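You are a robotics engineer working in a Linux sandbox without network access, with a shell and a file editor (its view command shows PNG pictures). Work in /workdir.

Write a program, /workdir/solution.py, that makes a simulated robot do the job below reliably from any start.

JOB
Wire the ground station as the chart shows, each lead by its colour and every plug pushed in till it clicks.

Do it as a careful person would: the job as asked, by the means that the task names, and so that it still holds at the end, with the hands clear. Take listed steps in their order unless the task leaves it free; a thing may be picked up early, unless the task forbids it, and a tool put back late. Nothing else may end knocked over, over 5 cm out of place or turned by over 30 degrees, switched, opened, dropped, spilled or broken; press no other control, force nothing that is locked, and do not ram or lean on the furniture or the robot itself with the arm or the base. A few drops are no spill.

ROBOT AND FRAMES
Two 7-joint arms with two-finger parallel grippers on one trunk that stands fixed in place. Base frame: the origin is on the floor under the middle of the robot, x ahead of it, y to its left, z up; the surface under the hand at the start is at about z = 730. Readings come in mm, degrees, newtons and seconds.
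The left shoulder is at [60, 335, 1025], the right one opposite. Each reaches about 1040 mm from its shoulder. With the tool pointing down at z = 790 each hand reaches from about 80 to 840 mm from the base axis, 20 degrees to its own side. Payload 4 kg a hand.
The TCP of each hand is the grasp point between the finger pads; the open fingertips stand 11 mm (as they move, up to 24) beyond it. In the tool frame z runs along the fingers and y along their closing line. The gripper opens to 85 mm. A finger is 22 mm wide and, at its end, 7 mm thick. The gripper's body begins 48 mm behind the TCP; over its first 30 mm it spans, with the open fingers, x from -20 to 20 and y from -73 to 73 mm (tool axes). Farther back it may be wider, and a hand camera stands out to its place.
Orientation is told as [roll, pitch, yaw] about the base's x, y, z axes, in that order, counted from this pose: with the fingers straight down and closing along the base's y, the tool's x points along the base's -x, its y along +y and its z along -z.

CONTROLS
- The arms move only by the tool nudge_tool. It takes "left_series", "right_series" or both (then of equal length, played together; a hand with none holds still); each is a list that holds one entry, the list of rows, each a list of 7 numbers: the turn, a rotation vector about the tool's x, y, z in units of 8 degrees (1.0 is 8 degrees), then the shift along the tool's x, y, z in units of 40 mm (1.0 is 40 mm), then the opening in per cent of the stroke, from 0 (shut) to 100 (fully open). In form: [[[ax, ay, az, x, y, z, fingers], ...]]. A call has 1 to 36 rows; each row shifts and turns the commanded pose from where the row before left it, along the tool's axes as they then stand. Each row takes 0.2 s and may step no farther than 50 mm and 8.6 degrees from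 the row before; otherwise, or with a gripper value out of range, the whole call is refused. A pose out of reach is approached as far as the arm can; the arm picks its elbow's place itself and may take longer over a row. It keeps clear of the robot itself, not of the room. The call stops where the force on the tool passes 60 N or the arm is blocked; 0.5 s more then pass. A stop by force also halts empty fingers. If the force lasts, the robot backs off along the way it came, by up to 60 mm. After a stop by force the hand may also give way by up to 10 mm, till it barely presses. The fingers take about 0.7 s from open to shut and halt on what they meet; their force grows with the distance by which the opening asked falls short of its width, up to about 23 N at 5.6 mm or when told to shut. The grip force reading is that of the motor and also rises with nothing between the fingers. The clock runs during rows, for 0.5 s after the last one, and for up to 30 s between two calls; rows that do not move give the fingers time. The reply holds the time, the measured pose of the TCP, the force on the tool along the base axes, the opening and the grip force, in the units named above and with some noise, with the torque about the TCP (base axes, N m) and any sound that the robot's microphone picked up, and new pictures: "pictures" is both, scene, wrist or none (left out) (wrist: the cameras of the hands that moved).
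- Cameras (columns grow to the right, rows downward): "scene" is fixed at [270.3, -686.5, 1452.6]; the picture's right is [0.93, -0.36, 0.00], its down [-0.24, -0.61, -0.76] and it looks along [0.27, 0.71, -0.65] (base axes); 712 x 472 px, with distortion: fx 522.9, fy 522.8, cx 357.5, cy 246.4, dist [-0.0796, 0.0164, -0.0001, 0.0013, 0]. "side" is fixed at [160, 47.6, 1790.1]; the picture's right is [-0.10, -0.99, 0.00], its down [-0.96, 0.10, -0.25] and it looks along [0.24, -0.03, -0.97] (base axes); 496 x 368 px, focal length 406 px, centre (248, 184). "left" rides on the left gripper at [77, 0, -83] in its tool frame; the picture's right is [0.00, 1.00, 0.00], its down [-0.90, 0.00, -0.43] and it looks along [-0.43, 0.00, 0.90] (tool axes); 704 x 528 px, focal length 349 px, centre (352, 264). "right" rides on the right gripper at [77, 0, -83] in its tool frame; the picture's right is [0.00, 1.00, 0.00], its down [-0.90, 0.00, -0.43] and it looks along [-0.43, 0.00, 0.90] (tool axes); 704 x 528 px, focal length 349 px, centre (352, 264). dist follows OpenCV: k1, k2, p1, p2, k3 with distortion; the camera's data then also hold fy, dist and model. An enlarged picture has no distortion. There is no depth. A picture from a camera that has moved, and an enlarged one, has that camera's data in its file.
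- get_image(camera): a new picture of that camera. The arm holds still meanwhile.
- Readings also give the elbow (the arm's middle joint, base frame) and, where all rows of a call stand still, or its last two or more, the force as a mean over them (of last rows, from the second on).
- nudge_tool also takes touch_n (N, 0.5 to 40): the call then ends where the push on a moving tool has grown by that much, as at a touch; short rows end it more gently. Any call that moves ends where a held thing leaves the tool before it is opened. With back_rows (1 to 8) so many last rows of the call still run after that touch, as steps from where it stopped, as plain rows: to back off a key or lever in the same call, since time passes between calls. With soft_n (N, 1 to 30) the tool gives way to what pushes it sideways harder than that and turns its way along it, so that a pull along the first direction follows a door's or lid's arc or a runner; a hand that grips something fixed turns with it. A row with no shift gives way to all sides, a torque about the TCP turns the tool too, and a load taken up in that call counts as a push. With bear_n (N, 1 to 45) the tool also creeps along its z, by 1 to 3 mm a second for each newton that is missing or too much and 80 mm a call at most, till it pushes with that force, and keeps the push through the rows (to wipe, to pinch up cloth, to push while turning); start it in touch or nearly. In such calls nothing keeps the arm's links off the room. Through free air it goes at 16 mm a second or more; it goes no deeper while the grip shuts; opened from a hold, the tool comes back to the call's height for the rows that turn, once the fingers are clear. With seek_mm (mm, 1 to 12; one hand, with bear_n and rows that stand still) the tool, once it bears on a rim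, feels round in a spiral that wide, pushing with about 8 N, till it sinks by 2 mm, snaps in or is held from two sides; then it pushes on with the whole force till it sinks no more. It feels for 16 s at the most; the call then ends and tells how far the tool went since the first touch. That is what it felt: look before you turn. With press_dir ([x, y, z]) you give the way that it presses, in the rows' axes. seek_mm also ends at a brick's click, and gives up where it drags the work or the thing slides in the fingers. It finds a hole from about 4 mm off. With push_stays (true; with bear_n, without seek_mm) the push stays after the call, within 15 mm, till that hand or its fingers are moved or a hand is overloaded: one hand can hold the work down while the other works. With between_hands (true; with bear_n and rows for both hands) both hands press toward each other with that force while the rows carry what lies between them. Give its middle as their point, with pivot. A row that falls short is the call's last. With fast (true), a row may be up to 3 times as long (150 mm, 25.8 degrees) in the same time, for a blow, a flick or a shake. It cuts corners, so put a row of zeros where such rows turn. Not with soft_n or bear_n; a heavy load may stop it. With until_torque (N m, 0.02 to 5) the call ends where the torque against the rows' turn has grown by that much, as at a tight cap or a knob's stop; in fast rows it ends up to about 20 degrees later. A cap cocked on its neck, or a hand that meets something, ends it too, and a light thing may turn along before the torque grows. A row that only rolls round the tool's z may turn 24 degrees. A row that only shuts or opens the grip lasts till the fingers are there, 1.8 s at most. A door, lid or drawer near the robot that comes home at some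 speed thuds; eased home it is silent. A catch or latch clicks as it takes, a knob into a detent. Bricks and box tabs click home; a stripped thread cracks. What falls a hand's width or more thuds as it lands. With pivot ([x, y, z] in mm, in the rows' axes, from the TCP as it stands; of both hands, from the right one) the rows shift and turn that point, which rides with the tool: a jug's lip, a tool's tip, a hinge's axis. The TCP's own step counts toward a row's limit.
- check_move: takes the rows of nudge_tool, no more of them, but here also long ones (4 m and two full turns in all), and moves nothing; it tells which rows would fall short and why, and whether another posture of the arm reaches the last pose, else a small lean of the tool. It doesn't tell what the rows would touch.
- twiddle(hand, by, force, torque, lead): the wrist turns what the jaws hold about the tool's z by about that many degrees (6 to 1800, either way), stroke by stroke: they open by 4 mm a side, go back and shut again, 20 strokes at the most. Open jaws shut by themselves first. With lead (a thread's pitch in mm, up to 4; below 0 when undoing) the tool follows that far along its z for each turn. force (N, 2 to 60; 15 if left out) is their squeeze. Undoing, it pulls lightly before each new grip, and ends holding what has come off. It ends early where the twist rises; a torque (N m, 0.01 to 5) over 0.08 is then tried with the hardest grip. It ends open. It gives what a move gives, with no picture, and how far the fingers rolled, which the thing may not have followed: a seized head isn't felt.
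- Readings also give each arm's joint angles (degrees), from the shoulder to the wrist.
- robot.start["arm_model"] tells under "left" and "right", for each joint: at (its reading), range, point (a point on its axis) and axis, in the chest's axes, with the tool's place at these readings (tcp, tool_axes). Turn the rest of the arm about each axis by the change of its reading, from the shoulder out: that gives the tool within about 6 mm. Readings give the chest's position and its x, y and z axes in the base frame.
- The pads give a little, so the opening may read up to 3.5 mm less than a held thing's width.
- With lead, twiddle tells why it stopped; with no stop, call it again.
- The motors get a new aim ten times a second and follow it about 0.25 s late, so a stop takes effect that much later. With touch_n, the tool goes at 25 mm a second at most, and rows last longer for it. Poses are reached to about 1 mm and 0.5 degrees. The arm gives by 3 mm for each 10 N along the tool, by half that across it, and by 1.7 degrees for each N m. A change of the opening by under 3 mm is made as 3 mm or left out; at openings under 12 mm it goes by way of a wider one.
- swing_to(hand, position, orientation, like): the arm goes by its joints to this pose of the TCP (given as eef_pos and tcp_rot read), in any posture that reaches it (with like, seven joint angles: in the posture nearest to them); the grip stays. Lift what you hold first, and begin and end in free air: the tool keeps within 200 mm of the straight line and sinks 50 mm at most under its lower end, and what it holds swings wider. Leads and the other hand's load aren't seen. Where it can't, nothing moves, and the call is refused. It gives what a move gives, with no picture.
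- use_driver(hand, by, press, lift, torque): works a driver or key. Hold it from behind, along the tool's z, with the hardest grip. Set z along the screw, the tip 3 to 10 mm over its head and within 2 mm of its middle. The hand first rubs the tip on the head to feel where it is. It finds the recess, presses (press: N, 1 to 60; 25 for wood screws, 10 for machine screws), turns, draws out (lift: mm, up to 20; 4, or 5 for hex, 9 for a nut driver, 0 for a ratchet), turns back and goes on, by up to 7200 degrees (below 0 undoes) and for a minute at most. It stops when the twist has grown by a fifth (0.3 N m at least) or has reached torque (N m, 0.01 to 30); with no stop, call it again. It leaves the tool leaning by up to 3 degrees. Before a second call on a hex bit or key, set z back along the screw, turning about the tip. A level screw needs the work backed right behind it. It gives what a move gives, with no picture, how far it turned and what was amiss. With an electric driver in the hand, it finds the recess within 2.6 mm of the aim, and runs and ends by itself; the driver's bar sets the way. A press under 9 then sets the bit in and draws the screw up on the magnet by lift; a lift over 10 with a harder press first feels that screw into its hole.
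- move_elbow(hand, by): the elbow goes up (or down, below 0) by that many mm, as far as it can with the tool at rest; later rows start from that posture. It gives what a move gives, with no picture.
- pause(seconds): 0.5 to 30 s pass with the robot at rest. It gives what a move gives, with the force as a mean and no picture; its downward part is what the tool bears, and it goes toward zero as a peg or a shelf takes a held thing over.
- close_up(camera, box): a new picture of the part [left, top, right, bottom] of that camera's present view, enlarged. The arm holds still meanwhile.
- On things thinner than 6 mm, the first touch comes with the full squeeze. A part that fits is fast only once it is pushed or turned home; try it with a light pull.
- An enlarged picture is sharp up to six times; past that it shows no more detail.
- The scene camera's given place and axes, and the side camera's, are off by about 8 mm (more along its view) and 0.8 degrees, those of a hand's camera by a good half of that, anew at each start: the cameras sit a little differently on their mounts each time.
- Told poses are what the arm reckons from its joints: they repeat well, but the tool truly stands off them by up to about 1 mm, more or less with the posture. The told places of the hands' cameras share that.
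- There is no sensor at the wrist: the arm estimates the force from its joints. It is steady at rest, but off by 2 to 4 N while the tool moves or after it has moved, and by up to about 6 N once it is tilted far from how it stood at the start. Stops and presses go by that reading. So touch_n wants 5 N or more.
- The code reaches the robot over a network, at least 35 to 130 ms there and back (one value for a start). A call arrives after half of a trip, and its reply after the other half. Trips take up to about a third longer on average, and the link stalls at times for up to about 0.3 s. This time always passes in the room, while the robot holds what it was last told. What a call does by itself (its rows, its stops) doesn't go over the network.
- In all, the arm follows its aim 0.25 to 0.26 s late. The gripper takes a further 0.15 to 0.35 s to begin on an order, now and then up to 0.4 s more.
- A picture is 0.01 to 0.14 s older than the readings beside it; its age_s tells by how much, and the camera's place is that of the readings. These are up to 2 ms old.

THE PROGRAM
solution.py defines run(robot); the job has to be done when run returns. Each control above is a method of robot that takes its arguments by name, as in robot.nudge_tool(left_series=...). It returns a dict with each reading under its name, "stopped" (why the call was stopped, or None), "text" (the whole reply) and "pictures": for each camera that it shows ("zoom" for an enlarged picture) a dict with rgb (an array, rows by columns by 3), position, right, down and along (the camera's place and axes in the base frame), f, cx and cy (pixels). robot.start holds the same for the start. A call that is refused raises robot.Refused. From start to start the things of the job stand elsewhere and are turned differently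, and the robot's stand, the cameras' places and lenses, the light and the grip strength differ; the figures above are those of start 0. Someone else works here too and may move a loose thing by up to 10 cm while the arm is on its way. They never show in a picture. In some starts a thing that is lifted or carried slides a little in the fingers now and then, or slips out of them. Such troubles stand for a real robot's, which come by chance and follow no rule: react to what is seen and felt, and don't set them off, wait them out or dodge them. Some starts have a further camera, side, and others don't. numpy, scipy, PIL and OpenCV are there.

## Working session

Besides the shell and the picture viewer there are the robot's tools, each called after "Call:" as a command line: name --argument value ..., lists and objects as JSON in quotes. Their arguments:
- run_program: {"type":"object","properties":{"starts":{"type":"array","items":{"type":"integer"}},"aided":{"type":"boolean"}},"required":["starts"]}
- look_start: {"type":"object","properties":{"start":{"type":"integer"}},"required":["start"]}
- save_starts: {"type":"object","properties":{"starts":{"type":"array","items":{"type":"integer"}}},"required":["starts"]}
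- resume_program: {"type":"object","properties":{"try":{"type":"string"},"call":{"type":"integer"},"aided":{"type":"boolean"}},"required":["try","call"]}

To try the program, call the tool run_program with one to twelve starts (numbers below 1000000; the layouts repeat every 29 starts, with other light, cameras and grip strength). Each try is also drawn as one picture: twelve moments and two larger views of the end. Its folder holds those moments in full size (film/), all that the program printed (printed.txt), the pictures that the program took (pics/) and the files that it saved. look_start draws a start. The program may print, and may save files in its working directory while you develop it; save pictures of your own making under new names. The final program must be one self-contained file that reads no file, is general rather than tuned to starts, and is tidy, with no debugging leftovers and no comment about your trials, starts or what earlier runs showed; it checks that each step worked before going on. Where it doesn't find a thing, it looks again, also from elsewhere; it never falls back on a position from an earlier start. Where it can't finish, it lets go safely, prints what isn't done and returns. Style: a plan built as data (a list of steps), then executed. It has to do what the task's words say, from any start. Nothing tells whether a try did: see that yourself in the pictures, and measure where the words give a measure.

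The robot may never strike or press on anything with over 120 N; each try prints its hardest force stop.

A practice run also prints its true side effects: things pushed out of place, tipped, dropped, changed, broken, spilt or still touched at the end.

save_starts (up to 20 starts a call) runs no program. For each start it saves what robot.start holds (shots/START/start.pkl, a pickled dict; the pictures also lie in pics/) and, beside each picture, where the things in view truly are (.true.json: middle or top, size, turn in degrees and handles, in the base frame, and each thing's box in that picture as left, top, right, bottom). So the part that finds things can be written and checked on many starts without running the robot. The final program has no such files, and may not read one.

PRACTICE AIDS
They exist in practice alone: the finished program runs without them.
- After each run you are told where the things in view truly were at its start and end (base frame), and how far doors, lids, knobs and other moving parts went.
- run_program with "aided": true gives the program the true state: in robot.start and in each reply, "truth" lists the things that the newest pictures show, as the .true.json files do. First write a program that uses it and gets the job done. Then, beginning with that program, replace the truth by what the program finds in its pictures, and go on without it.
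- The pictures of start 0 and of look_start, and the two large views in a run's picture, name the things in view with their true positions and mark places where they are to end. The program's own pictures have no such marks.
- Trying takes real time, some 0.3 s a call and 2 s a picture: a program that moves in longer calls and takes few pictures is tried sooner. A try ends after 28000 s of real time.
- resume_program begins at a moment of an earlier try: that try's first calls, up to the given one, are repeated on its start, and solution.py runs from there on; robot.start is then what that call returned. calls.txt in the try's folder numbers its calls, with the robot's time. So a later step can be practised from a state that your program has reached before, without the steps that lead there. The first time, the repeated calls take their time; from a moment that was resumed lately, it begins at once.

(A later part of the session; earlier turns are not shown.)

```bash
cd /workdir; cat src/e_job.py
```

```text
# ---------------------------------------------------------------- the job

HOME = 3.0               # a plug whose body stands no farther off its unit is home
MOST_EFFORTS = 14        # after so many tries a socket is given up


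class Job:
    def __init__(self, robot):
        self.cell = Cell(robot)
        self.wired = {}                  # socket -> colour of the plug that is in it
        self.home = {}                   # socket whose plug has clicked -> the gap that was seen just after
        self.checked = set()             # sockets that were found in order since a lead was last touched
        self.planner = Planner(self.cell, self.wired)
        self.efforts = Counter()         # per socket, the tries at wiring it so far
        self.pulls = Counter()           # per lead, how often it was drawn by its cord

    # ------------------------------------------------------------ finding the station

    def find_station(self):
        cell, candidates = self.cell, []
        for arm in cell.arms:
            arm.opening = STROKE
        for x, y, yaw, lean in ((420, 170, 0, 30), (420, 300, -10, 25), (380, 150, 0, 15), (480, 170, 0, 38)):
            cell.fly({arm: hand_pose((x, y * arm.sign, 235), yaw * arm.sign, lean) for arm in cell.arms}, strict=False)
            for arm in cell.arms:
                candidates += socket_candidates(arm.look())
            row, count = match_row(candidates)
            if count >= 6:
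                cell.frame = cell.frame @ row
                return
        raise Trouble("the row of sockets was not found")

    def calibrate_cameras(self):
        cell, views = self.cell, []
        stations = ((-90, 160, 0, 30), (-70, 320, -28, 22), (-110, 170, 0, 0), (-70, 150, 30, 22), (-120, 230, 0, 15))
        for x, y, yaw, lean in stations:
            cell.fly({arm: hand_pose((x, ROW_MIDDLE + y * arm.sign, TRAVEL_Z), yaw * arm.sign, lean)
                      for arm in cell.arms}, strict=False)
            views += [arm.look() for arm in cell.arms]
        for reach in (18, 3):
            cell.frame, cell.mounts, counts = calibrate(views, cell.frame, cell.mounts, reach)
        note("frame", cell.frame[:3, 3], heading(cell.frame))
        if min(counts.values()) < 8:
            raise Trouble("the cameras saw too few sockets to be calibrated")

    # ------------------------------------------------------------ looking at the leads

    def sight(self, arm, point=None, span=None):
        """A view with its colour maps and the pixels that neither fingers nor wired plugs cover."""
        view = arm.look(point, span)
        usable = np.zeros(view.rgb.shape[:2], np.float32)
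        usable[:max(int(view.project(apply(arm.pose, (FINGER_HALF, 0, 12)))[1]) - 4, 0)] = 1
        return Sight(view, self.cell.colours(view, learn=point is None), usable)

    def survey(self):
        """Look over the table; from further places too while a plug is missing."""
        cell, sights = self.cell, []
        for arm in cell.arms:
            arm.opening = STROKE
        for stations in (((-85, 115), (-85, -115)), ((-170, 0), (-120, 260), (-120, -260))):
            for x, y in stations:
                cell.fly({arm: hand_pose((x, ROW_MIDDLE + y + 230 * arm.sign, 260), lean=-10) for arm in cell.arms},
                         strict=False)
                sights += [self.sight(arm) for arm in cell.arms]
            for view, _, usable in sights:
                for low, high in self.planner.wired_boxes():
                    corners = lattice(*zip(np.add(low, (8, -2, 3)), np.add(high, (0, 2, 2)))).reshape(-1, 3)
                    cv2.fillConvexPoly(usable, hull_of(view.project(corners)).astype(np.int32), 0.0)
            survey = Survey(sights, self.wired)
            note_survey(survey)
            if sum(end.plug is not None for end in survey.ends) + len(self.wired) == len(SOCKETS):
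                break
        return survey

    def look_down(self, point, eye, lean, span):
        """An enlarged sight of a point from the nearer hand, its camera above the given place."""
        cell = self.cell
        arm = max(cell.arms, key=lambda arm: arm.sign * apply(cell.frame, point)[1])
        tool = hand_pose((0, 0, TRAVEL_Z + 10), lean=lean)
        arm.opening = STROKE
        cell.fly({arm: shifted(tool, np.append(eye - apply(tool, CAMERA)[:2], 0)),
                  cell.other(arm): cell.other(arm).parking})
        return self.sight(arm, point, span)

    def inspect(self, colour, guess):
        """Look straight down on a loose plug. Returns its pose and the sight of it."""
        point = guess[:3, 3]
        sight = self.look_down(point, (min(point[0], -40), point[1]), -10, 170)
        score, plug = Ground([sight], point[:2] - 45, np.minimum(point[:2] + 45, (-1, np.inf)), 0.5).plugs(colour, 1)[0]
        plug, share = fit_plug([sight], LEADS[colour], plug, np.array([5, 5, 1, 2, 2, 10.0]), (3, 1.5, 1))
        note_plug("inspect", self, colour, plug, score, share)
        if score < 0.65 or share < 0.4:
            raise Trouble(f"the {colour} plug is not where it was seen")
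        return plug, sight

    def gap_at(self, socket):
        """How far the plug in a socket stands out, or None if none is seen there from two places."""
        point = socket_point(socket) - (2 * BODY, 0, 0)
        for x, y in ((-150, 0), (-190, 25)):
            gap = seat_gap(self.look_down(point, (x, point[1] + y), 0, 110), self.wired[socket], socket)
            note_seat(self, socket, gap)
            if gap is not None:
                return gap
        return None

    # ------------------------------------------------------------ handling a lead

    @contextmanager
    def handling(self, move):
        """Bring the hand over its hold; whatever then happens, it ends empty at the travel height."""
        arm = move.arm
        self.checked.clear()
        try:
            arm.opening = move.hold.opening
            arm.travel(move.way[:1])
            arm.travel(move.way[1:2], step=30, rest=1)
            yield arm
        except Exception:
            self.lay_down(arm)
            raise
        finally:
            self.withdraw(arm)

    def withdraw(self, arm):
        """Let go and rise to the travel height."""
        arm.let_go()
        if arm.pose[2, 3] < TRAVEL_Z - 5:
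            ways = [way[::-1] for way in approaches(arm.pose)]
            way = max(ways, key=lambda way: min(clearance(way[1:], arm.opening, UNITS), arm.reach_margin(way) + 5, 8))
            arm.move(way[1:], step=25)

    def lay_down(self, arm):
        """Lower what is still in the fingers to the table, well clear of the units."""
        width = arm.read("gripper_width")
        if arm.opening == 0 and width > 2:
            skin = apply(arm.pose, gripper_points(width))
            tips = apply(arm.pose, (0, 0, FINGER))
            clear = shifted(arm.pose, (min(-65 - tips[0], 0), 0, 0))
            way = [clear, shifted(clear, (0, 0, min(1.5 - skin[:, 2].min(), 0)))]
            arm.move(way if arm.reach_margin(way) > 0 else [shifted(way[1], (-clear[0, 3] + arm.pose[0, 3], 0, 0))],
                     step=8, touch_n=7)

    @staticmethod
    def holds(arm, colour):
        return abs(arm.read("gripper_width") - LEADS[colour].width) <= 2

    def check_hold(self, arm, colour):
        if not self.holds(arm, colour):
            raise Trouble(f"the fingers do not hold the {colour} plug")

    def pick(self, move, colour, plug, sight):
        """Take a plug after a second look from close by. Returns its pose in the tool frame."""
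        arm, lead = move.arm, LEADS[colour]
        close = self.sight(arm, plug[:3, 3], 90)
        seen, _ = fit_plug([sight, close], lead, plug, np.array([4, 4, 3, 6, 6, 4.0]), (4, 2, 1.2))
        seen, share = fit_plug([close], lead, seen, np.array([2, 2, 0.5, 2, 1, 1.5]), (2, 1))
        note_plug("hover", self, colour, seen, 0, share)
        if share < 0.35:
            raise Trouble(f"the {colour} plug is not where it was seen")
        tool = flat(seen) @ inv(flat(plug)) @ move.hold.tool @ pose((0, -arm.squint, 0))
        if not arm.move([backed(tool, 16), tool], step=8, touch_n=7):
            if apply(arm.pose, gripper_points(0))[:, 2].min() > CORD + 2:
                raise Trouble(f"the fingers met something above the {colour} plug")
            arm.move([shifted(arm.pose, (0, 0, 0.8))])
        arm.set_fingers(0)
        note("down", arm.pose[:3, 3] - tool[:3, 3], arm.read("gripper_width"), arm.read("grasp_force"))
        self.check_hold(arm, colour)
        grip = inv(arm.pose) @ seen
        return pose((grip[0, 3], arm.squint, grip[2, 3])) @ upright(grip)

    def carry(self, move, colour, grip, target):
        arm = move.arm
        arm.travel(carry_way(arm.pose, grip, move.hold.retreat, target), step=20, rest=1, touch_n=12)
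        self.check_hold(arm, colour)

    def measure(self, arm, colour, socket, grip):
        """The plug's pose in the tool frame and its socket's place, both from one picture."""
        lead = LEADS[colour]
        sight = self.sight(arm, apply(arm.pose @ grip, (BODY, 0, 6)), 80)
        plug, share = fit_plug([sight], lead, arm.pose @ grip, np.array([2.5, 2, 1.5, 1.5, 4, 0.7]), (4, 2, 1, 0.6))
        point = trace_rim(sight.view, SOCKETS[socket].shape, socket_point(socket), 3.0)
        note_plug("held", self, colour, plug, 0, share)
        note("  grip change", (inv(grip) @ inv(arm.pose) @ plug)[:3, 3], turn_between(arm.pose @ grip, plug),
             "socket", None if point is None else point - socket_point(socket))
        if share < 0.35:
            raise Trouble(f"the {colour} plug has slipped in the fingers")
        grip = inv(arm.pose) @ plug
        arm.squint = float(np.clip(grip[1, 3], -3, 3))
        grip = pose(apply(grip, (BODY + lead.pin, 0, 0))) @ upright(grip) @ pose((-BODY - lead.pin, 0, 0))
        return grip, socket_point(socket) if point is None else point

    def insert(self, arm, colour, socket, grip):
        """Bring the held plug's pin into the socket and push; tells whether it clicked."""
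        cell, lead = self.cell, LEADS[colour]
        for y, z in ((0, 0), (0, 1.4), (0, -1.4), (1.4, 0), (-1.4, 0)):
            grip, point = self.measure(arm, colour, socket, grip)
            ready, home = (plug_before(point + (0, y, z), gap) @ inv(grip) for gap in (lead.pin + 4, -1))
            if clearance([home], lead.width, UNITS) < 0:
                raise Trouble(f"the {colour} plug sits badly in the fingers")
            arm.travel([ready], step=8, rest=1)
            arm.settle(ready)
            self.check_hold(arm, colour)
            idle, clicks = arm.force, cell.clicks
            arm.move([home], step=2, touch_n=7)
            note("touch", -(arm.pose - home)[:3, 3] - (1, 0, 0), arm.force - idle)
            entered = False
            for force in (20, 24, 28):
                if cell.clicks == clicks:
                    arm.press(force)
                    gap = point[0] - apply(arm.pose @ grip, (BODY, 0, 0))[0]
                    note("press", force, -(arm.pose - home)[:3, 3] - (1, 0, 0), arm.force - idle)
                    entered = entered or gap < lead.pin - 2.5
                    if not entered or gap < 1:
                        break
            arm.ease(idle)
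            if entered or cell.clicks > clicks:
                self.check_hold(arm, colour)
                return cell.clicks > clicks
            arm.travel([ready, stand_off(socket, lead, grip) @ inv(grip)], step=5, rest=1)
            self.check_hold(arm, colour)
        raise Trouble(f"the {colour} plug did not enter {socket}")

    def pull_clear(self, survey, end):
        """Pinch a lead's cord and draw its plug along the table into the open."""
        self.pulls[end.colour] += 1
        pulls = survey.pulls(end)
        move = (self.planner.first_feasible(self.planner.pulling_moves(pulls[:8]))
                or self.planner.first_feasible(self.planner.pulling_moves(pulls[8:])))
        if move is None:
            raise Trouble(f"no way to reach the {end.colour} plug was found")
        note_pull(survey, end, move)
        with self.handling(move) as arm:
            tool = move.hold.tool
            arm.move([backed(tool, 10)], step=10, touch_n=7)
            arm.move([shifted(tool, (0, 0, -4))], step=2.5, touch_n=6)
            note("pinch at", arm.pose[:3, 3] - tool[:3, 3])
            if arm.pose[2, 3] > tool[2, 3] + 4:
                raise Trouble(f"the fingers met something above the {end.colour} cord")
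            arm.move([shifted(arm.pose, (0, 0, 1))])
            arm.set_fingers(0)
            start = shifted(arm.pose, (0, 0, 4))
            arm.move([start])
            note("pinched", arm.read("gripper_width"))
            arm.move([shifted(start, move.target)], step=8, touch_n=10)
            note("pulled", arm.read("gripper_width"), arm.pose[:3, 3] - start[:3, 3])

    def push_home(self, socket, gap):
        """Take hold of a plug that stands in its socket and push it in; tells whether it clicked."""
        move = self.planner.first_feasible(self.planner.pushing_moves(socket, gap))
        clicks = self.cell.clicks
        if move is not None:
            with self.handling(move) as arm:
                if arm.move([move.hold.tool], step=8, rest=1, touch_n=7):
                    arm.settle(move.hold.tool)
                    arm.set_fingers(0)
                    idle = arm.force
                    note("regrip", arm.read("gripper_width"))
                    if self.holds(arm, self.wired[socket]):
                        arm.move([shifted(arm.pose, PUSH * (gap + 16))], step=2.5, rest=2, touch_n=32)
                        note("push", arm.pose[:3, 3] - move.hold.tool[:3, 3], arm.force - idle, arm.read("gripper_width"))
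                        arm.ease(idle)
        return self.cell.clicks > clicks

    # ------------------------------------------------------------ steps

    def open_sockets(self):
        """The sockets that have no plug yet and are not given up."""
        return [socket for socket in SOCKETS if socket not in self.wired and self.efforts[socket] < MOST_EFFORTS]

    def wire_next_plug(self):
        """Wire the end that is handiest now. One that cannot be taken as it lies is first laid better."""
        while self.open_sockets():
            survey = self.survey()
            ends = [end for end in survey.ends if end.socket in self.open_sockets()]
            if not ends:
                self.efforts.update(2 * self.open_sockets())
                raise Trouble("no loose plug was found")
            end = min(ends, key=lambda end: survey.awkwardness(end) + 12 * self.efforts[end.socket])
            note("ends", [(e.colour[0], e.socket[-6:], round(survey.awkwardness(e)), {k[0]: round(v) for k, v in e.covers.items()}) for e in ends], "->", end.socket)
            self.efforts[end.socket] += 1
            if self.try_end(survey, end):
                self.confirm_plug(end.socket)
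                return

    def try_end(self, survey, end):
        """One move toward wiring an end; tells whether its plug is now in the socket."""
        planner, colour, socket, lead = self.planner, end.colour, end.socket, LEADS[end.colour]
        may_pull = self.pulls[colour] < 3 or self.efforts[socket] % 3 == 0
        move = None
        if end.plug is not None and not (may_pull and survey.is_trapped(end)):
            plug, sight = self.inspect(colour, end.plug)
            places = finger_places(plug, lead, sight)
            note("places", [tuple(np.round(place, 1).tolist()) for place in places[:2]])
            places = [place for place in places if place.penalty < (CROWDED if may_pull else places[0].penalty + 30)]
            move = planner.first_feasible(planner.wiring_moves(plug, lead, socket, places))
            if move is None and places:
                spots = survey.resting_places(end, plug)
                move = planner.first_feasible(planner.shifting_moves(plug, lead, socket, places[:3], spots))
        if move is None:
            self.pull_clear(survey, end)
            return False
        with self.handling(move) as arm:
            grip = self.pick(move, colour, plug, sight)
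            if move.target is not None:
                self.carry(move, colour, grip, shifted(move.target, (0, 0, 2)))
                return False
            self.carry(move, colour, grip, stand_off(socket, lead, grip))
            if self.insert(arm, colour, socket, grip):
                self.home[socket] = None
            self.wired[socket] = colour
            note("WIRED", socket, socket in self.home)
        return True

    def confirm_plug(self, socket):
        """See that a plug stands where it stood when it had clicked, and push it home if it does not."""
        for pushes in range(4):
            gap = self.gap_at(socket)
            clicked, seated = socket in self.home, self.home.pop(socket, None)
            if gap is None:
                raise Trouble(f"the {self.wired.pop(socket)} plug is not in {socket}")
            if clicked and gap < HOME and (seated is None or abs(gap - seated) < 0.7):
                self.home[socket] = gap if seated is None else seated
                self.checked.add(socket)
                return
            if pushes < 3 and (self.push_home(socket, gap) or gap < HOME):
                self.home[socket] = None
        raise Trouble(f"the plug at {socket} did not click")

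    def check_socket(self, socket):
        """The last check of a socket; a plug that has come out, or never got in, is wired now."""
        while socket in self.open_sockets():
            self.wire_next_plug()
        if socket in self.wired and socket not in self.checked:
            self.confirm_plug(socket)

    def park(self):
        self.cell.fly({arm: arm.parking for arm in self.cell.arms})


Step = namedtuple("Step", "action arguments tries vital")


def build_plan():
    plan = [Step(Job.find_station, (), 2, True), Step(Job.calibrate_cameras, (), 2, True)]
    plan += [Step(Job.wire_next_plug, (), 6, False) for _ in SOCKETS]
    plan += [Step(Job.check_socket, (socket,), 4, False) for socket in 2 * list(SOCKETS)]
    return plan


def execute(job, step):
    """Try a step till it works; tells whether it did."""
    for _ in range(step.tries):
        try:
            note("STEP", step.action.__name__, *step.arguments)
            step.action(job, *step.arguments)
            return True
        except Exception as trouble:
            note_exception(trouble)
            print(f"{step.action.__name__}: {trouble}")
    return False


def run(robot):
    job = Job(robot)
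    for step in build_plan():
        if not execute(job, step) and step.vital:
            break
    execute(job, Step(Job.park, (), 2, False))
    missing = [socket for socket in SOCKETS if socket not in job.home]
    print("Not done, no plug is home at: " + ", ".join(missing) if missing else "All leads are wired.")
```

```bash
cd /workdir; cat src/c_robot.py
```

```text
# ---------------------------------------------------------------- the robot

STROKE = 85.0
FINGER = 24.0            # how far the nearly shut fingertips stand beyond the TCP
FINGER_HALF = 11.0
WRIST = 310.0            # from the TCP back to the wrist's middle
WRIST_REACH = (247.0, 722.0)
CAMERA = (77.0, 0.0, -83.0)
TRAVEL_Z = 225.0         # a TCP at this height is above everything on the table's near half
DOWN = np.diag([-1.0, 1.0, -1.0, 1.0])
PUSH = np.array([0.99, 0.0, 0.14])       # into the units' fronts, a little upward as the arm sags under a push


def hand_pose(position, yaw=0.0, lean=0.0):
    """The tool pointing down, its fingers swung forward by the lean."""
    return pose(position, pitch=-lean, yaw=yaw) @ DOWN


def backed(tool, distance):
    return tool @ pose((0, 0, -distance))


def raised(tool, level):
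    return shifted(tool, (0, 0, max(level - tool[2, 3], 0)))


def gripper_points(opening):
    """Points on the gripper's skin, in the tool frame."""
    half = opening / 2
    boxes = [((-11, 0, -15), (11, half + 7, FINGER)), ((-11, 0, -18), (11, half + 14, 15)),
             ((-15, 0, -35), (15, half + 34, -20)), ((-19, 0, -55), (19, max(half + 44, 58), -35)),
             ((-20, 0, -85), (20, max(half + 53, 64), -55)), ((-38, 0, -230), (38, 38, -105)),
             ((-54, 0, -124), (-30, 20, -88)), ((64, 0, -118), (99, 20, -87)), ((38, 0, -175), (82, 45, -138))]
    points = []
    for low, high in boxes:
        grid = lattice(*[np.linspace(a, b, int(np.ceil((b - a) / 13)) + 1) for a, b in zip(low, high)]).reshape(-1, 3)
        points.append(grid[((grid == high) | (grid == low) & [True, False, True]).any(1)])
    points = np.concatenate(points)
    return np.concatenate([points, points * [1, -1, 1]])


def clearance(way, opening, boxes):
    """The least distance between the gripper and any of the boxes along a way."""
    skin = gripper_points(opening)
    points = np.concatenate([apply(tool, skin) for tool in way[:1] + sampled(way, 8, 6)])
    least = 30.0
    for low, high in boxes:
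        near = np.all((points > np.subtract(low, 30)) & (points < np.add(high, 30)), axis=1)
        least = box_distance(points[near], low, high).min(initial=least)
    return float(least)


class Arm:
    """One arm with its gripper and camera; poses are in the station frame."""

    def __init__(self, cell, side):
        self.cell, self.side = cell, side
        self.sign = 1.0 if side == "left" else -1.0
        start = cell.robot.start
        self.opening = min(start[side + "_gripper_width"], STROKE)
        self.posture = list(start[side + "_joint angles"])
        self.squint = 0.0            # how far aside from the fingers' middle the camera sees what they hold
        self.shoulder = np.add(start["chest position"], (60.0, 333.0 * self.sign, 0.0))

    def read(self, name):
        return self.cell.reading[f"{self.side}_{name}"]

    @property
    def pose(self):
        return inv(self.cell.frame) @ pose(self.read("eef_pos"), *self.read("tcp_rot")) @ DOWN

    @property
    def force(self):
        return np.array(self.read("contact_force")) @ self.cell.frame[:3, :3]

    @property
    def parking(self):
        return inv(self.cell.frame) @ hand_pose((400, 580 * self.sign, 1060))

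    def is_at(self, tool, distance=5.0, angle=3.0):
        return norm(self.pose[:3, 3] - tool[:3, 3]) < distance and norm(turn_between(self.pose, tool)) < angle

    def reach_margin(self, way):
        """How far the wrist stays within the range of distances that the elbow allows."""
        wrists = [(self.cell.frame @ backed(tool, WRIST))[:3, 3] for tool in way[:1] + sampled(way, 15, 6)]
        distances = norm(np.array(wrists) - self.shoulder, axis=1)
        return float(min(distances.min() - WRIST_REACH[0], WRIST_REACH[1] - distances.max()))

    def rows(self, way, step=45.0, turn=8.0):
        poses = [self.pose] + sampled([self.pose] + list(way), step, turn)
        return [[*(turn_between(first, second) / 8).tolist(), *((inv(first) @ second)[:3, 3] / 40).tolist(),
                 100 * self.opening / STROKE] for first, second in zip(poses, poses[1:])]

    def still(self, count):
        return [[0.0] * 6 + [100 * self.opening / STROKE]] * count

    def can_follow(self, way):
        try:
            reply = self.cell.robot.check_move(**{self.side + "_series": [self.rows(way, 400, 90)]})
        except self.cell.robot.Refused:
            return False
        note("check", self.side, reply["text"][:200])
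        return "every row is in reach" in reply["text"]

    def move(self, way, step=45.0, rest=0, **options):
        """Follow a way; tells whether the arm got through without being stopped."""
        return self.cell.play({self: self.rows(way, step) + self.still(rest)}, **options)

    def travel(self, way, step=45.0, rest=0, **options):
        through = self.move(way, step, rest, **options)
        if through and not self.is_at(way[-1]) and self.is_at(way[-1], 40, 15):
            through = self.move(way[-1:], step, 2, **options)
        if not through or not self.is_at(way[-1]):
            raise Trouble(f"the {self.side} hand did not get where it was sent")

    def settle(self, tool):
        """Take out what a longer move leaves of error."""
        for _ in range(2):
            if not self.is_at(tool, 0.35, 0.4):
                self.move([tool], rest=1)

    def set_fingers(self, opening):
        self.opening = min(opening, STROKE)
        self.cell.play({self: self.still(1) + self.still(2)})

    def let_go(self):
        if self.opening == 0:
            self.set_fingers(max(self.read("gripper_width"), 10) + 9)

    def press(self, force, rows=5):
        self.cell.play({self: self.still(rows)}, bear_n=force, press_dir=(PUSH @ self.pose[:3, :3]).tolist())

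    def ease(self, idle):
        """Take the push off, so that the hand stands still when it lets go."""
        for _ in range(4):
            push = (idle - self.force)[0]
            if push < 4:
                return
            self.move([shifted(self.pose, (-push / 1.8, 0, 0))], step=4, rest=2)

    def swing(self, tool):
        """Go by the joints to a pose in free air, in a posture like the arm's first one."""
        target = self.cell.frame @ tool @ DOWN
        angles = Rotation.from_matrix(target[:3, :3]).as_euler("xyz", degrees=True)
        try:
            self.cell.take(self.cell.robot.swing_to(hand=self.side, position=target[:3, 3].tolist(),
                                                    orientation=angles.tolist(), like=self.posture))
        except self.cell.robot.Refused:
            pass

    def look(self, point=None, span=None):
        """A picture, or an enlarged one that is so many mm wide round a point."""
        robot = self.cell.robot
        if point is None:
            return self.cell.view(self.side, robot.get_image(camera=self.side)["pictures"][self.side])
        lens = self.cell.lenses[self.side]
        lens.pose = self.pose @ self.cell.seats[self.side] @ self.cell.mounts[self.side]
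        lens.eye = lens.pose[:3, 3]
        size = np.array(lens.rgb.shape[1::-1])
        box = size * np.clip(span * lens.scale(point) / size[0], 1 / 6, 1)
        corner = np.clip(lens.project(point) - box / 2, 0, size - box)
        reply = robot.close_up(camera=self.side, box=[int(round(v)) for v in (*corner, *(corner + box))])
        return self.cell.view(self.side, reply["pictures"]["zoom"])


class Cell:
    """The robot, with what has been learnt of its cameras and of the station's place."""

    def __init__(self, robot):
        self.robot, self.reading = robot, robot.start
        self.frame = pose((0, 0, TABLE_Z))
        self.clicks = 0
        self.arms = [Arm(self, "left"), Arm(self, "right")]
        self.mounts = {arm.side: np.eye(4) for arm in self.arms}
        self.lenses = {arm.side: self.view(arm.side, robot.start["pictures"][arm.side]) for arm in self.arms}
        self.seats = {arm.side: inv(arm.pose) @ self.lenses[arm.side].pose for arm in self.arms}
        self.tables = {side: np.array([150.0, 135.0, 110.0]) for side in self.mounts}

    def view(self, side, picture):
        return View(picture, side, self.frame, self.mounts[side])

    def colours(self, view, learn=False):
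        """A view's colour maps. The table's hue is learnt from wide views, its brightness from each."""
        seen, known = table_colour(view), self.tables[view.side]
        if seen is not None and learn:
            known = self.tables[view.side] = seen
        return colour_maps(view, known if seen is None else known * seen[1] / known[1])

    def take(self, reply):
        self.reading = reply
        heard = str(reply.get("heard", ""))
        self.clicks += "snap" in heard or "click" in heard
        note_reply(self, reply)

    def play(self, series, **options):
        """Play each arm's rows together; tells whether they ran to their end."""
        length = max(map(len, series.values()))
        series = {arm: rows + arm.still(length - len(rows)) for arm, rows in series.items()}
        for first in range(0, length, 36):
            try:
                self.take(self.robot.nudge_tool(
                    **{arm.side + "_series": [rows[first:first + 36]] for arm, rows in series.items()}, **options))
            except self.robot.Refused as refusal:
                raise Trouble(f"a move was refused: {refusal}") from refusal
            if self.reading["stopped"]:
                return False
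        return True

    def fly(self, targets, strict=True):
        """Bring empty hands to poses above the travel height, together."""
        targets = {arm: tool for arm, tool in targets.items() if not arm.is_at(tool, 3, 1)}
        if targets:
            self.play({arm: arm.rows([raised(arm.pose, TRAVEL_Z), tool]) + arm.still(1) for arm, tool in targets.items()})
        for arm, tool in targets.items():
            if strict and not arm.is_at(tool, 15, 5):
                arm.move([tool], rest=1)
                if not arm.is_at(tool, 15, 5):
                    arm.swing(tool)

    def other(self, arm):
        return self.arms[arm is self.arms[0]]

    def make_room(self, arm):
        self.fly({self.other(arm): self.other(arm).parking})
```

```bash
cd /workdir; cat src/b_vision.py
```

```text
# ---------------------------------------------------------------- pictures

class View:
    """A picture with its camera's pose (x right, y down, z along the view)."""

    def __init__(self, picture, side, frame, mount):
        self.rgb = np.asarray(picture["rgb"])
        self.side = side
        self.focal = float(picture["f"])
        self.centre = np.array([picture["cx"], picture["cy"]]) - 0.5
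        axes = np.array([picture["right"], picture["down"], picture["along"]]).T
        self.told = pose(picture["position"])
        self.told[:3, :3] = Rotation.from_matrix(axes).as_matrix()
        self.place(frame, mount)

    def place(self, frame, mount):
        self.pose = inv(frame) @ self.told @ mount
        self.eye = self.pose[:3, 3]

    def project(self, points):
        seen = (np.asarray(points, float) - self.eye) @ self.pose[:3, :3]
        return seen[..., :2] / np.maximum(seen[..., 2:], 1e-3) * self.focal + self.centre

    def scale(self, point):
        """Pixels per mm at a point."""
        return self.focal / max((point - self.eye) @ self.pose[:3, 2], 1.0)

    def hit(self, pixel, axis, level):
        """Where a pixel's ray meets the plane on which one coordinate has this level."""
        ray = self.pose[:3, :3] @ np.append((pixel - self.centre) / self.focal, 1.0)
        return self.eye + ray * (level - self.eye[axis]) / ray[axis]

    def shows(self, pixels, margin=0):
        size = np.array(self.rgb.shape[1::-1])
        return np.all((pixels >= margin) & (pixels < size - 1 - margin), axis=-1)

    def sample(self, image, points):
        return lookup(image, self.project(points))

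    def greyness(self):
        return self.rgb.min(2).astype(np.float32)


def lookup(image, pixels):
    pixels = np.clip(pixels, -1e4, 1e4).astype(np.float32)
    return cv2.remap(image, pixels[..., 0], pixels[..., 1], cv2.INTER_LINEAR)


def table_colour(view):
    """The colour of the bare table in a picture, or None if it shows too little of it."""
    pixels = view.rgb[::3, ::3].reshape(-1, 3) + 6.0
    red, blue = np.log(pixels[:, 0] / pixels[:, 1]), np.log(pixels[:, 2] / pixels[:, 1])
    beige = (red > -0.05) & (red < 0.35) & (blue > -0.6) & (red - blue > 0.08) & (pixels[:, 1] > 45)
    return np.median(pixels[beige], 0) if beige.mean() > 0.05 else None


def colour_maps(view, table):
    """How much each pixel looks like each lead and like the table, from 0 to 1."""
    relative = np.log((cv2.GaussianBlur(view.rgb.astype(np.float32), (0, 0), 0.7) + 6) / np.float32(table))
    red, light, blue = relative[..., 0] - relative[..., 1], relative[..., 1], relative[..., 2] - relative[..., 1]
    cool = blue - red

    def ramp(values, none, full):
        return np.clip((values - none) / (full - none), 0, 1).astype(np.float32)

    return {
        "yellow": ramp(blue, -0.15, -0.7) * ramp(red, 0.5, 0.3) * ramp(red, -0.35, -0.2),
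        "red": ramp(red, 0.2, 0.9) * ramp(blue + 0.1 * red, -0.3, -0.1),
        "blue": ramp(cool, 0.55, 1.15),
        "white": ramp(cool, 0.04, 0.18) * ramp(light + blue, -0.15, 0.25) * ramp(cool, 0.8, 0.55),
        "table": ramp(np.hypot(red, blue), 0.2, 0.1) * ramp(light + blue, 0.45, 0.3) * ramp(light, -1.2, -0.9),
    }


def find_edges(image, pixels, normals, reach, blur):
    """How far along each normal the image falls most steeply, and by how much it falls there."""
    steps = np.arange(-reach - 2 * blur, reach + 2 * blur + 0.25, 0.5)
    profiles = lookup(image, pixels[:, None] + steps[None, :, None] * normals[:, None])
    fall = -ndimage.gaussian_filter1d(profiles, 2 * blur, axis=1, order=1, mode="nearest") * 5 * blur
    best = np.argmax(fall * np.exp(-0.5 * (steps / reach) ** 2), axis=1).clip(1, len(steps) - 2)
    before, peak, after = (fall[np.arange(len(best)), best + k] for k in (-1, 0, 1))
    offset = (0.5 * (before - after) / np.minimum(before - 2 * peak + after, -1e-6)).clip(-1, 1)
    return steps[best] + 0.5 * offset, peak


# ---------------------------------------------------------------- sockets

def rounded_distance(ys, zs, shape):
    """Signed distance from a rectangle with round corners."""
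    width, height, radius = shape
    dy, dz = abs(ys) - width + radius, abs(zs) - height + radius
    return np.hypot(np.maximum(dy, 0), np.maximum(dz, 0)) + np.minimum(np.maximum(dy, dz), 0) - radius


def rim_template(shape, pitch):
    rim, hole = RIMS[shape]
    ys, zs = (np.arange(-int((half + 3) / pitch), int((half + 3) / pitch) + 1) * pitch for half in rim[:2])
    ys, zs = np.meshgrid(ys, zs, indexing="ij")
    inside = np.minimum(-rounded_distance(ys, zs, rim), rounded_distance(ys, zs, hole))
    return np.clip(0.5 + inside / 2, 0, 1).astype(np.float32)


def rim_likeness(view, grey, shape, x, ys, zs):
    """How well a socket's rim fits at each place of an upright plane."""
    template = rim_template(shape, ys[1] - ys[0])
    patch = view.sample(grey, lattice([x], ys, zs)[0])
    likeness = cv2.matchTemplate(patch, template, cv2.TM_CCOEFF_NORMED)
    return np.pad(likeness, [(size // 2, size // 2) for size in template.shape])


def socket_candidates(view):
    """Everything in a picture that looks like a socket, as (shape, point at the sockets' height)."""
    grey = view.greyness()
    xs = view.eye[0] + np.arange(60, 520, 6.0)
    ys = view.eye[1] + np.arange(-420, 420, 0.8)
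    zs = SOCKET_Z + np.arange(-16, 16, 0.8)
    found = []
    for shape in RIMS:
        likeness = np.array([rim_likeness(view, grey, shape, x, ys, zs) for x in xs])
        best = likeness.max(2)
        for i, j in zip(*np.nonzero((best == ndimage.maximum_filter(best, (13, 25))) & (best > 0.78))):
            pixel = view.project([xs[i], ys[j], zs[likeness[i, j].argmax()]])
            found.append((shape, view.hit(pixel, 2, SOCKET_Z)))
    return found


def match_row(candidates):
    """The pose of the row of sockets that explains most candidates, and how many sockets it explains."""
    best, best_score, best_count = None, 0.0, 0
    points = np.array([point for _, point in candidates]).reshape(-1, 3)
    model = np.array([socket_point(name) for name in SOCKETS])
    unlike = np.array([[shape != socket.shape for shape, _ in candidates] for socket in SOCKETS.values()])
    for i, j in itertools.permutations(range(len(points)), 2):
        span = points[i] - points[j]
        yaw = np.degrees(np.arctan2(-span[0], span[1]))
        for a, b in itertools.combinations(range(len(model)), 2):
            if abs(yaw) > 30 or unlike[a, i] or unlike[b, j] or abs(norm(span) - model[a, 1] + model[b, 1]) > 20:
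                continue
            row = pose((points[i] + points[j]) / 2, yaw=yaw) @ pose(-(model[a] + model[b]) / 2)
            misses = (norm(apply(row, model)[:, None] - points, axis=2) + 1e3 * unlike).min(1)
            score = np.maximum(1 - (misses / 25) ** 2, 0).sum()
            if score > best_score:
                best, best_score, best_count = row, score, int((misses < 20).sum())
    return best, best_count


def trace_rim(view, shape, point, reach=1.5):
    """The middle of the socket's rim near a point of the units' front, or None if too little of it shows."""
    width, height, radius = RIMS[shape][0]
    angles = np.radians(np.arange(0, 360, 7.5))
    rays = np.stack([0 * angles, np.cos(angles), np.sin(angles)], 1)
    radii = np.arange(5, 15, 0.02)
    distance = rounded_distance(rays[:, 1:2] * radii, rays[:, 2:3] * radii, (width, height, radius))
    rim = rays * radii[abs(distance).argmin(1)][:, None]
    along = np.roll(rim, -1, 0) - np.roll(rim, 1, 0)
    outward = np.cross(along, [1, 0, 0]) / norm(along, axis=1, keepdims=True)
    grey = view.greyness()
    point = np.array(point, float)
    for reach in (reach, 1.0, 0.8):
        pixels = view.project(point + rim)
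        normals = view.project(point + rim + outward) - pixels
        stretch = norm(normals, axis=1)
        offsets, falls = find_edges(grey, pixels, normals / stretch[:, None], max(reach * stretch.mean(), 1.5),
                                    max(0.15 * stretch.mean(), 0.7))
        offsets = offsets / stretch
        good = view.shows(pixels, 3) & (falls > max(0.4 * np.percentile(falls, 80), 8))
        if good.mean() < 0.4:
            return None
        fit = least_squares(lambda v: np.append(outward[good, 1:] @ v[:2] + v[2] - offsets[good], v[2]),
                            np.zeros(3), loss="cauchy", f_scale=0.2)
        point[1:] += fit.x[:2]
    return point if (abs(fit.fun[:-1]) < 0.5).sum() > 0.4 * len(rim) else None


def sight_socket(view, name, reach):
    """Where a socket shows within reach of its expected place, as a point of the units' front, or None."""
    shape, point = SOCKETS[name].shape, socket_point(name)
    if not view.shows(view.project(point), 10):
        return None
    ys = point[1] + np.arange(-reach - 16, reach + 16, 0.5)
    zs = point[2] + np.arange(-reach - 12, reach + 12, 0.5)
    likeness = rim_likeness(view, view.greyness(), shape, 0, ys, zs)
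    j, k = np.unravel_index(likeness.argmax(), likeness.shape)
    return trace_rim(view, shape, (0, ys[j], zs[k])) if likeness[j, k] > 0.75 else None


def calibrate(views, frame, mounts, reach):
    """Fit the station's frame and both cameras' mounts to the sockets in the views.

    Returns the frame, the mounts and the number of sightings per camera that agree with them.
    """
    sightings = []
    for view in views:
        view.place(frame, mounts[view.side])
        seen = {name: sight_socket(view, name, reach) for name in SOCKETS}
        seen = {name: point for name, point in seen.items() if point is not None}
        if seen:
            sightings.append((view, np.array([socket_point(name) for name in seen]), view.project(list(seen.values()))))

    def unpack(values):
        return frame @ pose(values[:3], yaw=values[3]), {"left": twist(values[4:10]), "right": twist(values[10:])}

    def misses(values):
        new_frame, new_mounts = unpack(values)
        result = []
        for view, points, pixels in sightings:
            view.place(new_frame, new_mounts[view.side])
            result.append((view.project(points) - pixels) * norm(points - view.eye, axis=1)[:, None] / view.focal)
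        return result

    def residuals(values):
        height = (unpack(values)[0][2, 3] - TABLE_Z) / 0.25
        return np.concatenate([miss.ravel() / 0.5 for miss in misses(values)]
                              + [values[4:] / np.tile([4, 4, 6, 0.4, 0.4, 0.4], 2), 0.01 * values[:4], [height]])

    fit = least_squares(residuals, np.zeros(16), loss="soft_l1")
    counts = dict.fromkeys(mounts, 0)
    for (view, _, _), miss in zip(sightings, misses(fit.x)):
        counts[view.side] += int((norm(miss, axis=1) < 1.5).sum())
    note("calib", np.round(fit.x[4:], 2), counts, len(fit.fun) // 2 - 8, np.concatenate(misses(fit.x)).std())
    return *unpack(fit.x), counts


# ---------------------------------------------------------------- plugs

def plug_solids(lead):
    """Points that span a plug's body, its strain relief and the start of its cord."""
    radius = 1.8
    ball = lattice(*[np.linspace(0, 1, 4)] * 3).reshape(-1, 3)
    ball = ball[ball.max(1) == 1]
    corner = np.array([BODY, lead.width / 2, lead.height / 2]) - radius + radius * ball / norm(ball, axis=1)[:, None]
    body = np.concatenate([corner * signs for signs in itertools.product((-1, 1), repeat=3)])
    angles = np.radians(np.arange(0, 360, 15))

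    def circle(x, size):
        return np.stack([x + 0 * angles, size * np.cos(angles), size * np.sin(angles)], 1)

    return (body, np.concatenate([circle(-BODY, 4.2), circle(-TAIL, 2.7)]),
            np.concatenate([circle(2 - TAIL, 2.8), circle(-TAIL - 20, 5)]))


def hull_of(pixels):
    return cv2.convexHull(np.clip(pixels, -1e4, 1e4).astype(np.float32))


def silhouette(view, solids, plug):
    """Points of the plug, in its own frame, that lie on its outline in a view, and the outward normals."""
    scale = view.scale(plug[:3, 3])
    shown = [view.project(apply(plug, solid)) for solid in solids]
    hulls = [hull_of(pixels) for pixels in shown]
    points, normals = [], []
    for index in (0, 1):
        order = cv2.convexHull(shown[index].astype(np.float32), returnPoints=False)[:, 0]
        order = np.append(order, order[0])
        corners = shown[index][order]
        sides = np.diff(corners, axis=0)
        run = np.append(0, np.cumsum(norm(sides, axis=1)))
        for length in np.arange(0, run[-1], 0.8 * scale):
            k = np.searchsorted(run, length, side="right") - 1
            part = (length - run[k]) / (run[k + 1] - run[k])
            pixel = corners[k] + part * sides[k]
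            if all(cv2.pointPolygonTest(hull, tuple(pixel), True) < -0.7 * scale
                   for other, hull in enumerate(hulls) if other != index):
                points.append((1 - part) * solids[index][order[k]] + part * solids[index][order[k + 1]])
                normals.append(np.array([sides[k, 1], -sides[k, 0]]) / norm(sides[k]))
    return np.array(points).reshape(-1, 3), np.array(normals).reshape(-1, 2)


def fit_plug(sights, lead, guess, spread, reaches):
    """Fit a plug to its outline in one or more sights.

    The spread tells how far the guess may be off along and about the plug's axes. Returns the pose and the
    share of the outline that was found in the worst view.
    """
    solids = plug_solids(lead)
    values = np.zeros(6)
    for reach in reaches:
        plug, edges = guess @ twist(values), []
        for view, maps, _ in sights:
            points, normals = silhouette(view, solids, plug)
            if len(points) < 10:
                return guess, 0.0
            scale = view.scale(plug[:3, 3])
            pixels = view.project(apply(plug, points))
            offsets, falls = find_edges(maps[lead.colour], pixels, normals, max(reach * scale, 1.5), max(0.2 * scale, 0.8))
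            good = view.shows(pixels, 2) & (falls > 0.25)
            edges.append((view, scale, points, normals, pixels + offsets[:, None] * normals, good))

        def misses(values):
            plug = guess @ twist(values)
            return [(((view.project(apply(plug, points)) - found) * normals).sum(1) / scale)[good]
                    for view, scale, points, normals, found, good in edges]

        def residuals(values):
            width = 0.25 * reach
            softened = [np.sign(miss) * np.sqrt(np.log1p((miss / width) ** 2)) * width / 0.5 for miss in misses(values)]
            return np.concatenate(softened + [values / spread])

        values = least_squares(residuals, values, method="lm").x
    shares = [(abs(miss) < 0.6).sum() / len(edge[2]) for miss, edge in zip(misses(values), edges)]
    note_fit(sights, lead, guess, guess @ twist(values), edges, shares)
    return guess @ twist(values), min(shares)


def plug_pattern(lead, yaw, pitch):
    """Weights whose sum over a colour map seen from above is near 1 on a plug with this heading."""
    steps = np.arange(-40, 40.1, pitch)
    local = apply(pose(yaw=-yaw), lattice(steps, steps, [0])[:, :, 0])
    x, y, half = local[..., 0], abs(local[..., 1]), lead.width / 2
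    parts = [
        (0.4, (abs(x) < BODY - 2) & (y < half - 1)),
        (0.35, (abs(x) < BODY - 2) & (y < half - 1) & (y > half - 3.5)),
        (0.25, (x < -BODY - 2) & (x > -34) & (y < 1.8)),
        (-0.5, (abs(x) < BODY) & (y > half + 4) & (y < half + 8)),
        (-0.35, (x > BODY + 4) & (x < BODY + 16) & (y < half)),
        (-0.3, (x < -BODY - 5) & (x > -30) & (y > 5.5) & (y < half + 4)),
    ]
    return sum(weight * part / part.sum() for weight, part in parts).astype(np.float32)


Sight = namedtuple("Sight", "view maps usable")


def other_leads(maps, colour):
    return np.max([maps[other] for other in LEADS if other != colour], 0)


class Ground:
    """A patch of the table seen from above, as colour maps."""

    def __init__(self, sights, low, high, pitch, level=6.0):
        """Each place is taken from the sights that see it most steeply."""
        self.low, self.pitch = np.array(low, float), pitch
        self.points = lattice(np.arange(low[0], high[0], pitch), np.arange(low[1], high[1], pitch), [level])[:, :, 0]
        pixels = [sight.view.project(self.points) for sight in sights]
        distances = np.array([np.where(lookup(sight.usable, shown) > 0.99,
                                       norm(self.points[..., :2] - sight.view.eye[:2], axis=-1), np.inf)
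                              for sight, shown in zip(sights, pixels)])
        chosen = distances < distances.min(0) + 20
        self.maps = {name: np.max([lookup(sight.maps[name], shown) * where
                                   for sight, shown, where in zip(sights, pixels, chosen)], 0) for name in sights[0].maps}

    def read(self, image, points):
        cells = (np.asarray(points)[..., :2] - self.low) / self.pitch
        return ndimage.map_coordinates(image, np.moveaxis(cells, -1, 0), order=1, mode="nearest")

    def distance_from(self, mask):
        return cv2.distanceTransform((~mask).astype(np.uint8), cv2.DIST_L2, 5) * self.pitch

    def plugs(self, colour, count):
        """The likeliest plugs of a colour, as (score, pose), the best first."""
        lead = LEADS[colour]
        yaws = np.arange(-180, 180, 7.5)
        scores = np.array([cv2.filter2D(self.maps[colour], -1, plug_pattern(lead, yaw, self.pitch),
                                        borderType=cv2.BORDER_CONSTANT) for yaw in yaws])
        best, found = scores.max(0), []
        for _ in range(count):
            at = np.unravel_index(best.argmax(), best.shape)
            plug = pose((*self.points[at][:2], lead.height / 2), yaw=yaws[scores[:, at[0], at[1]].argmax()])
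            found.append((float(best[at]), plug))
            local = apply(inv(plug), self.points)
            best[(abs(local[..., 0] + 3) < 28) & (abs(local[..., 1]) < lead.width - 2)] = 0
        return found


def seat_gap(sight, colour, socket):
    """How far the body of the plug in a socket stands off the unit, or None if no plug shows there."""
    lead, y = LEADS[colour], SOCKETS[socket].y
    half = lead.width / 2 + 4
    ground = Ground([sight], (-55, y - half), (-8, y + half), 0.25, SOCKET_Z - lead.height / 2)
    xs = ground.points[:, 0, 0]
    widths = ndimage.uniform_filter1d(ground.maps[colour].sum(1) * ground.pitch, 3)
    full = np.percentile(widths, 80)
    note("seat", socket, full, np.round(widths[::8], 1))
    if full < 0.7 * lead.width:
        return None
    body = ndimage.binary_opening(widths > full - (lead.width - 8.4) / 2, np.ones(12))
    gap = -xs[body.argmax()] - 2 * BODY
    return float(gap) if body.any() and gap < lead.pin + 2 else None


# ---------------------------------------------------------------- cords

LINK = 4.0               # between the points of a traced cord


def trace_cord(sight, colour, plug):
    """The middle line of a lead, from a plug's front on for as far as it shows (a beam search)."""
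    view, maps, _ = sight
    worth = cv2.GaussianBlur(np.minimum(maps[colour] + 0.5 * other_leads(maps, colour), 1), (0, 0), 0.8) - 0.55
    axis = apply(plug, lattice(np.arange(BODY, -TAIL, -LINK), [0], [0]).reshape(-1, 3))
    paths = np.array([[view.hit(pixel, 2, 4.0) for pixel in view.project(axis)]])
    angles, scores = np.radians([heading(plug) + 180]), np.zeros(1)
    bends = np.radians(np.arange(-24, 25, 4))
    best, best_score = paths[0], 0.0
    while paths.shape[1] * LINK < LEADS[colour].cord + 2 * (BODY + TAIL) and scores[0] > best_score - 3:
        angles = angles[:, None] + bends
        points = paths[:, -1:] + LINK * np.stack([np.cos(angles), np.sin(angles), 0 * angles], -1)
        scores = (scores[:, None] + view.sample(worth, points) - 1.5 * bends ** 2 - (points[..., 0] > 0)).ravel()
        angles, points = angles.ravel(), points.reshape(-1, 3)
        order = np.argsort(-scores)
        cells = np.round(np.column_stack([points[order, :2] / 1.5, angles[order] / 0.12]))
        keep = order[np.sort(np.unique(cells, axis=0, return_index=True)[1])[:150]]
        paths = np.concatenate([paths[keep // len(bends)], points[keep, None]], 1)
        angles, scores = angles[keep], scores[keep]
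        if scores[0] > best_score:
            best, best_score = paths[0], scores[0]
    return best


def covers(sight, colour, cord):
    """The leads that lie over a traced cord, each with how far along the cord it first does."""
    points = ndimage.map_coordinates(cord, np.meshgrid(np.arange(1, len(cord) - 2, 1 / LINK), range(3)), order=1).T
    shown = {name: sight.view.sample(image, points[None])[0] for name, image in sight.maps.items()}
    hidden = {other: (shown[colour] < 0.4) & (shown[other] > 0.5) for other in LEADS if other != colour}
    return {other: LINK + float(where.argmax()) for other, where in hidden.items() if where.sum() > 1}


def dragged(chain, index, shifts):
    """The shapes that a chain takes when one of its points is pulled by each of the shifts and the rest trails."""
    link = norm(chain[1] - chain[0])
    chains = np.repeat(chain[None], len(shifts), 0)
    pairs = [(k + 1, k) for k in reversed(range(index))] + [(k - 1, k) for k in range(index + 1, len(chain))]
    for _ in range(16):
        chains[:, index] += shifts / 16
        for ahead, behind in pairs:
            span = chains[:, behind] - chains[:, ahead]
            chains[:, behind] = chains[:, ahead] + span * link / np.maximum(norm(span, axis=1, keepdims=True), link)
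    return chains
```

```bash
cd /workdir; cat src/z_debug.py; cat dev/build.py; cat dev/lg.sh; cat dev/t13.py; ls runs | tail -20
```

```text
# ================= development only =================
import pickle, time, traceback
np.set_printoptions(precision=1, suppress=True, linewidth=200)
DBG = dict(surveys=[], log=[], calls=0, pics=0, n=0, truth={}, fits=[], clock=0.0)
def _fmt(v):
    if isinstance(v, (float, np.floating)): return f"{v:.2f}"
    if isinstance(v, tuple): return "(" + " ".join(_fmt(x) for x in v) + ")"
    return str(v)
def note(*a):
    DBG['log'].append(f"[{DBG['calls']:3d} {DBG['clock']:5.0f}] " + " ".join(_fmt(v) for v in a))
def note_reply(cell, r):
    DBG['clock'] = r['clock']
    if r['stopped'] or r.get('heard'): note("  reply", (r['stopped'] or '')[:110], r.get('heard', ''))
    extra = [l for l in r['text'].split('\n') if not l.startswith(('left_','right_','chest','clock','left j','right j','stopped','heard'))]
    if extra: note("  text", str(extra)[:240])
def _save(tag, im):
    DBG['n'] += 1
    cv2.imwrite(f"d{DBG['n']:03d}_{DBG['calls']:03d}_{tag}.jpg", im[..., ::-1], [1, 88])
def note_fit(sights, lead, guess, plug, edges, shares):
    view = sights[-1].view; _, scale, points, normals, found, good = edges[-1]
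    im = np.ascontiguousarray(view.rgb.copy())
    for u in view.project(apply(plug, points)): cv2.circle(im, tuple(np.round(u).astype(int).tolist()), 1, (0, 255, 255), -1)
    for u, g in zip(found, good):
        if g: cv2.circle(im, tuple(np.round(u).astype(int).tolist()), 1, (255, 0, 255), -1)
    DBG['fit_im'] = im[::-1, ::-1]
    DBG['fits'].append(dict(calls=DBG['calls'], lead=tuple(lead), guess=guess, plug=plug, shares=shares,
        views=[dict(pose=v.pose, focal=v.focal, centre=v.centre, side=v.side, rgb=cv2.imencode('.jpg', v.rgb, [1, 96])[1]) for v, _, _ in sights]))
def note_plug(tag, job, colour, plug, score, share):
    w = job.cell.frame @ plug @ pose(((LEADS[colour].pin - 10) / 2, 0, 0))
    T = [t for t in DBG['truth'].get('things', []) if t['name'] == colour + ' plug']
    err = ''
    if T:
        t = min(T, key=lambda t: norm(np.array(t['centre']) - w[:3, 3]))
        err = f"err {w[:3,3]-t['centre']} {wrapped(heading(w)-t['yaw']-90):.0f} tilt {t.get('tilt')}"
    note(tag, colour, plug[:3, 3], Rotation.from_matrix(plug[:3, :3]).as_euler('xyz', degrees=True), "score", float(score), "share", float(share), err)
    if 'fit_im' in DBG: _save(tag + '_' + colour, DBG['fit_im'])
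def _ground_im(g):
    m = g.maps
    im = m['table'][..., None] * np.array([70, 60, 40]) + m['yellow'][..., None] * np.array([255, 255, 0]) + m['red'][..., None] * np.array([255, 0, 0]) + m['blue'][..., None] * np.array([0, 90, 255]) + m['white'][..., None] * 255
    return np.ascontiguousarray(im.clip(0, 255).astype(np.uint8))
def _px(g, p): return tuple(np.round((np.asarray(p)[:2] - g.low) / g.pitch).astype(int).tolist()[::-1])
def _crop(im): return im[::-1, ::-1][:250, 70:930]
def note_survey(s):
    g = s.ground; im = _ground_im(g)
    for e in s.ends:
        for p in e.cord[::3]: cv2.circle(im, _px(g, p), 0, (0, 160, 0), -1)
        cv2.circle(im, _px(g, e.cord[0]), 3, (0, 255, 0) if e.plug is not None else (255, 0, 255), -1)
    _save('ground', _crop(im))
    DBG['surveys'].append(dict(calls=DBG['calls'], wired=dict(s.wired), views=[dict(pose=v.pose, focal=v.focal, centre=v.centre, side=v.side, rgb=cv2.imencode('.jpg', v.rgb, [1, 96])[1], usable=cv2.imencode('.png', u.astype(np.uint8))[1]) for v, _, u in s.sights]))
def note_pull(s, end, move):
    g = s.ground; im = _ground_im(g); p = apply(move.hold.tool, (0, 0, FINGER))
    cv2.arrowedLine(im, _px(g, p), _px(g, p + move.target), (0, 255, 255), 2)
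    _save('ground_pull', _crop(im))
def note_seat(job, socket, gap):
    w = apply(job.cell.frame, socket_point(socket))
    T = [t for t in DBG['truth'].get('things', []) if t['name'].endswith(' plug')]
    note("gap", socket, gap, min(T, key=lambda t: norm(np.array(t['centre']) - w))['centre'] if T else '')
def note_exception(e):
    if not isinstance(e, Trouble): note(traceback.format_exc())
class _Spy:
    def __init__(s, robot): s._r = robot; s.start = robot.start; s.Refused = robot.Refused
    def __getattr__(s, name):
        f = getattr(s._r, name)
        def call(**kw):
            DBG['calls'] += 1
            r = f(**kw)
            if 'truth' in r and r.get('pictures'):
                t = r['truth']; DBG['truth'] = t if isinstance(t, dict) else {'things': t}
            return r
        return call
_run = run
def run(robot):
    t = time.process_time()
    try:
        _run(_Spy(robot))
    except Exception:
        note(traceback.format_exc()); raise
    finally:
        note("cpu", time.process_time() - t)
        open('log.txt', 'w').write("\n".join(DBG['log']) + "\n")
        pickle.dump(DBG['fits'], open('fits.pkl', 'wb')); pickle.dump(DBG['surveys'], open('surveys.pkl', 'wb'))
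_print = print
def print(*a):
    note("PRINT", *a); _print(*a)
import sys, ast
src=''.join(open(f'src/{n}.py').read() for n in ('a_head','b_vision','c_robot','d_plan','e_job'))
if 'final' in sys.argv:
    lines=src.split('\n'); drop=set()
    for n in ast.walk(ast.parse(src)):
        if isinstance(n,ast.Expr) and isinstance(n.value,ast.Call) and getattr(n.value.func,'id','').startswith('note'):
            drop|=set(range(n.lineno-1,n.end_lineno))
    src='\n'.join(l for i,l in enumerate(lines) if i not in drop)
else:
    src+=open('src/z_debug.py').read()
    for a in sys.argv[1:]: src+=open(a).read()
ast.parse(src); open('solution.py','w').write(src); print(len(src.split('\n')),'lines')
#!/bin/bash
# brief log
grep -v "check \|  text\|force on the tool changed\|inspect \|hover \|  grip change\|seat \|STEP\| down \| held \|calib" $1/log.txt | cut -c1-${2:-200}
import sys,pickle,time,types
def note(*a): pass
def note_fit(*a): pass
exec(''.join(open(f'src/{n}.py').read() for n in ('a_head','b_vision','c_robot','d_plan')))
np.set_printoptions(precision=1,suppress=True,linewidth=170)
def mkcell(x,y,start=0):
    st=pickle.load(open(f'shots/{start}/start.pkl','rb'))
    c=Cell(types.SimpleNamespace(start=st)); c.frame=pose((x,y,730)); return c
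if __name__=='__main__':
    c=mkcell(525,250,14); print(c.arms[1].shoulder)
    wired={s:col for col in CHART for s in CHART[col] if s!='monitor VIDEO'}
    P=Planner(c,wired); lead=LEADS['white']
    for plug in (pose((-80,-650,6)),pose((-79.7,-648.7,7.3),yaw=1.8)):
        for places in ([Place(0,18,0,34)],[Place(0,21,0,34)]):
            for m in P.wiring_moves(plug,lead,'monitor VIDEO',places):
                print(plug[:3,3],places[0].back,m.arm.side,np.degrees(np.arcsin(m.hold.tool[2,0])).round(),round(m.cost,1),[round(m.arm.reach_margin([w])) for w in m.way])
009_start12
009_start25
009_start26
009_start8
010_start11
010_start26
011_start12
011_start26
012_start10
012_start14
012_start15
012_start16
012_start19
012_start20
012_start21
012_start22
012_start23
012_start28
012_start3
012_start6
```

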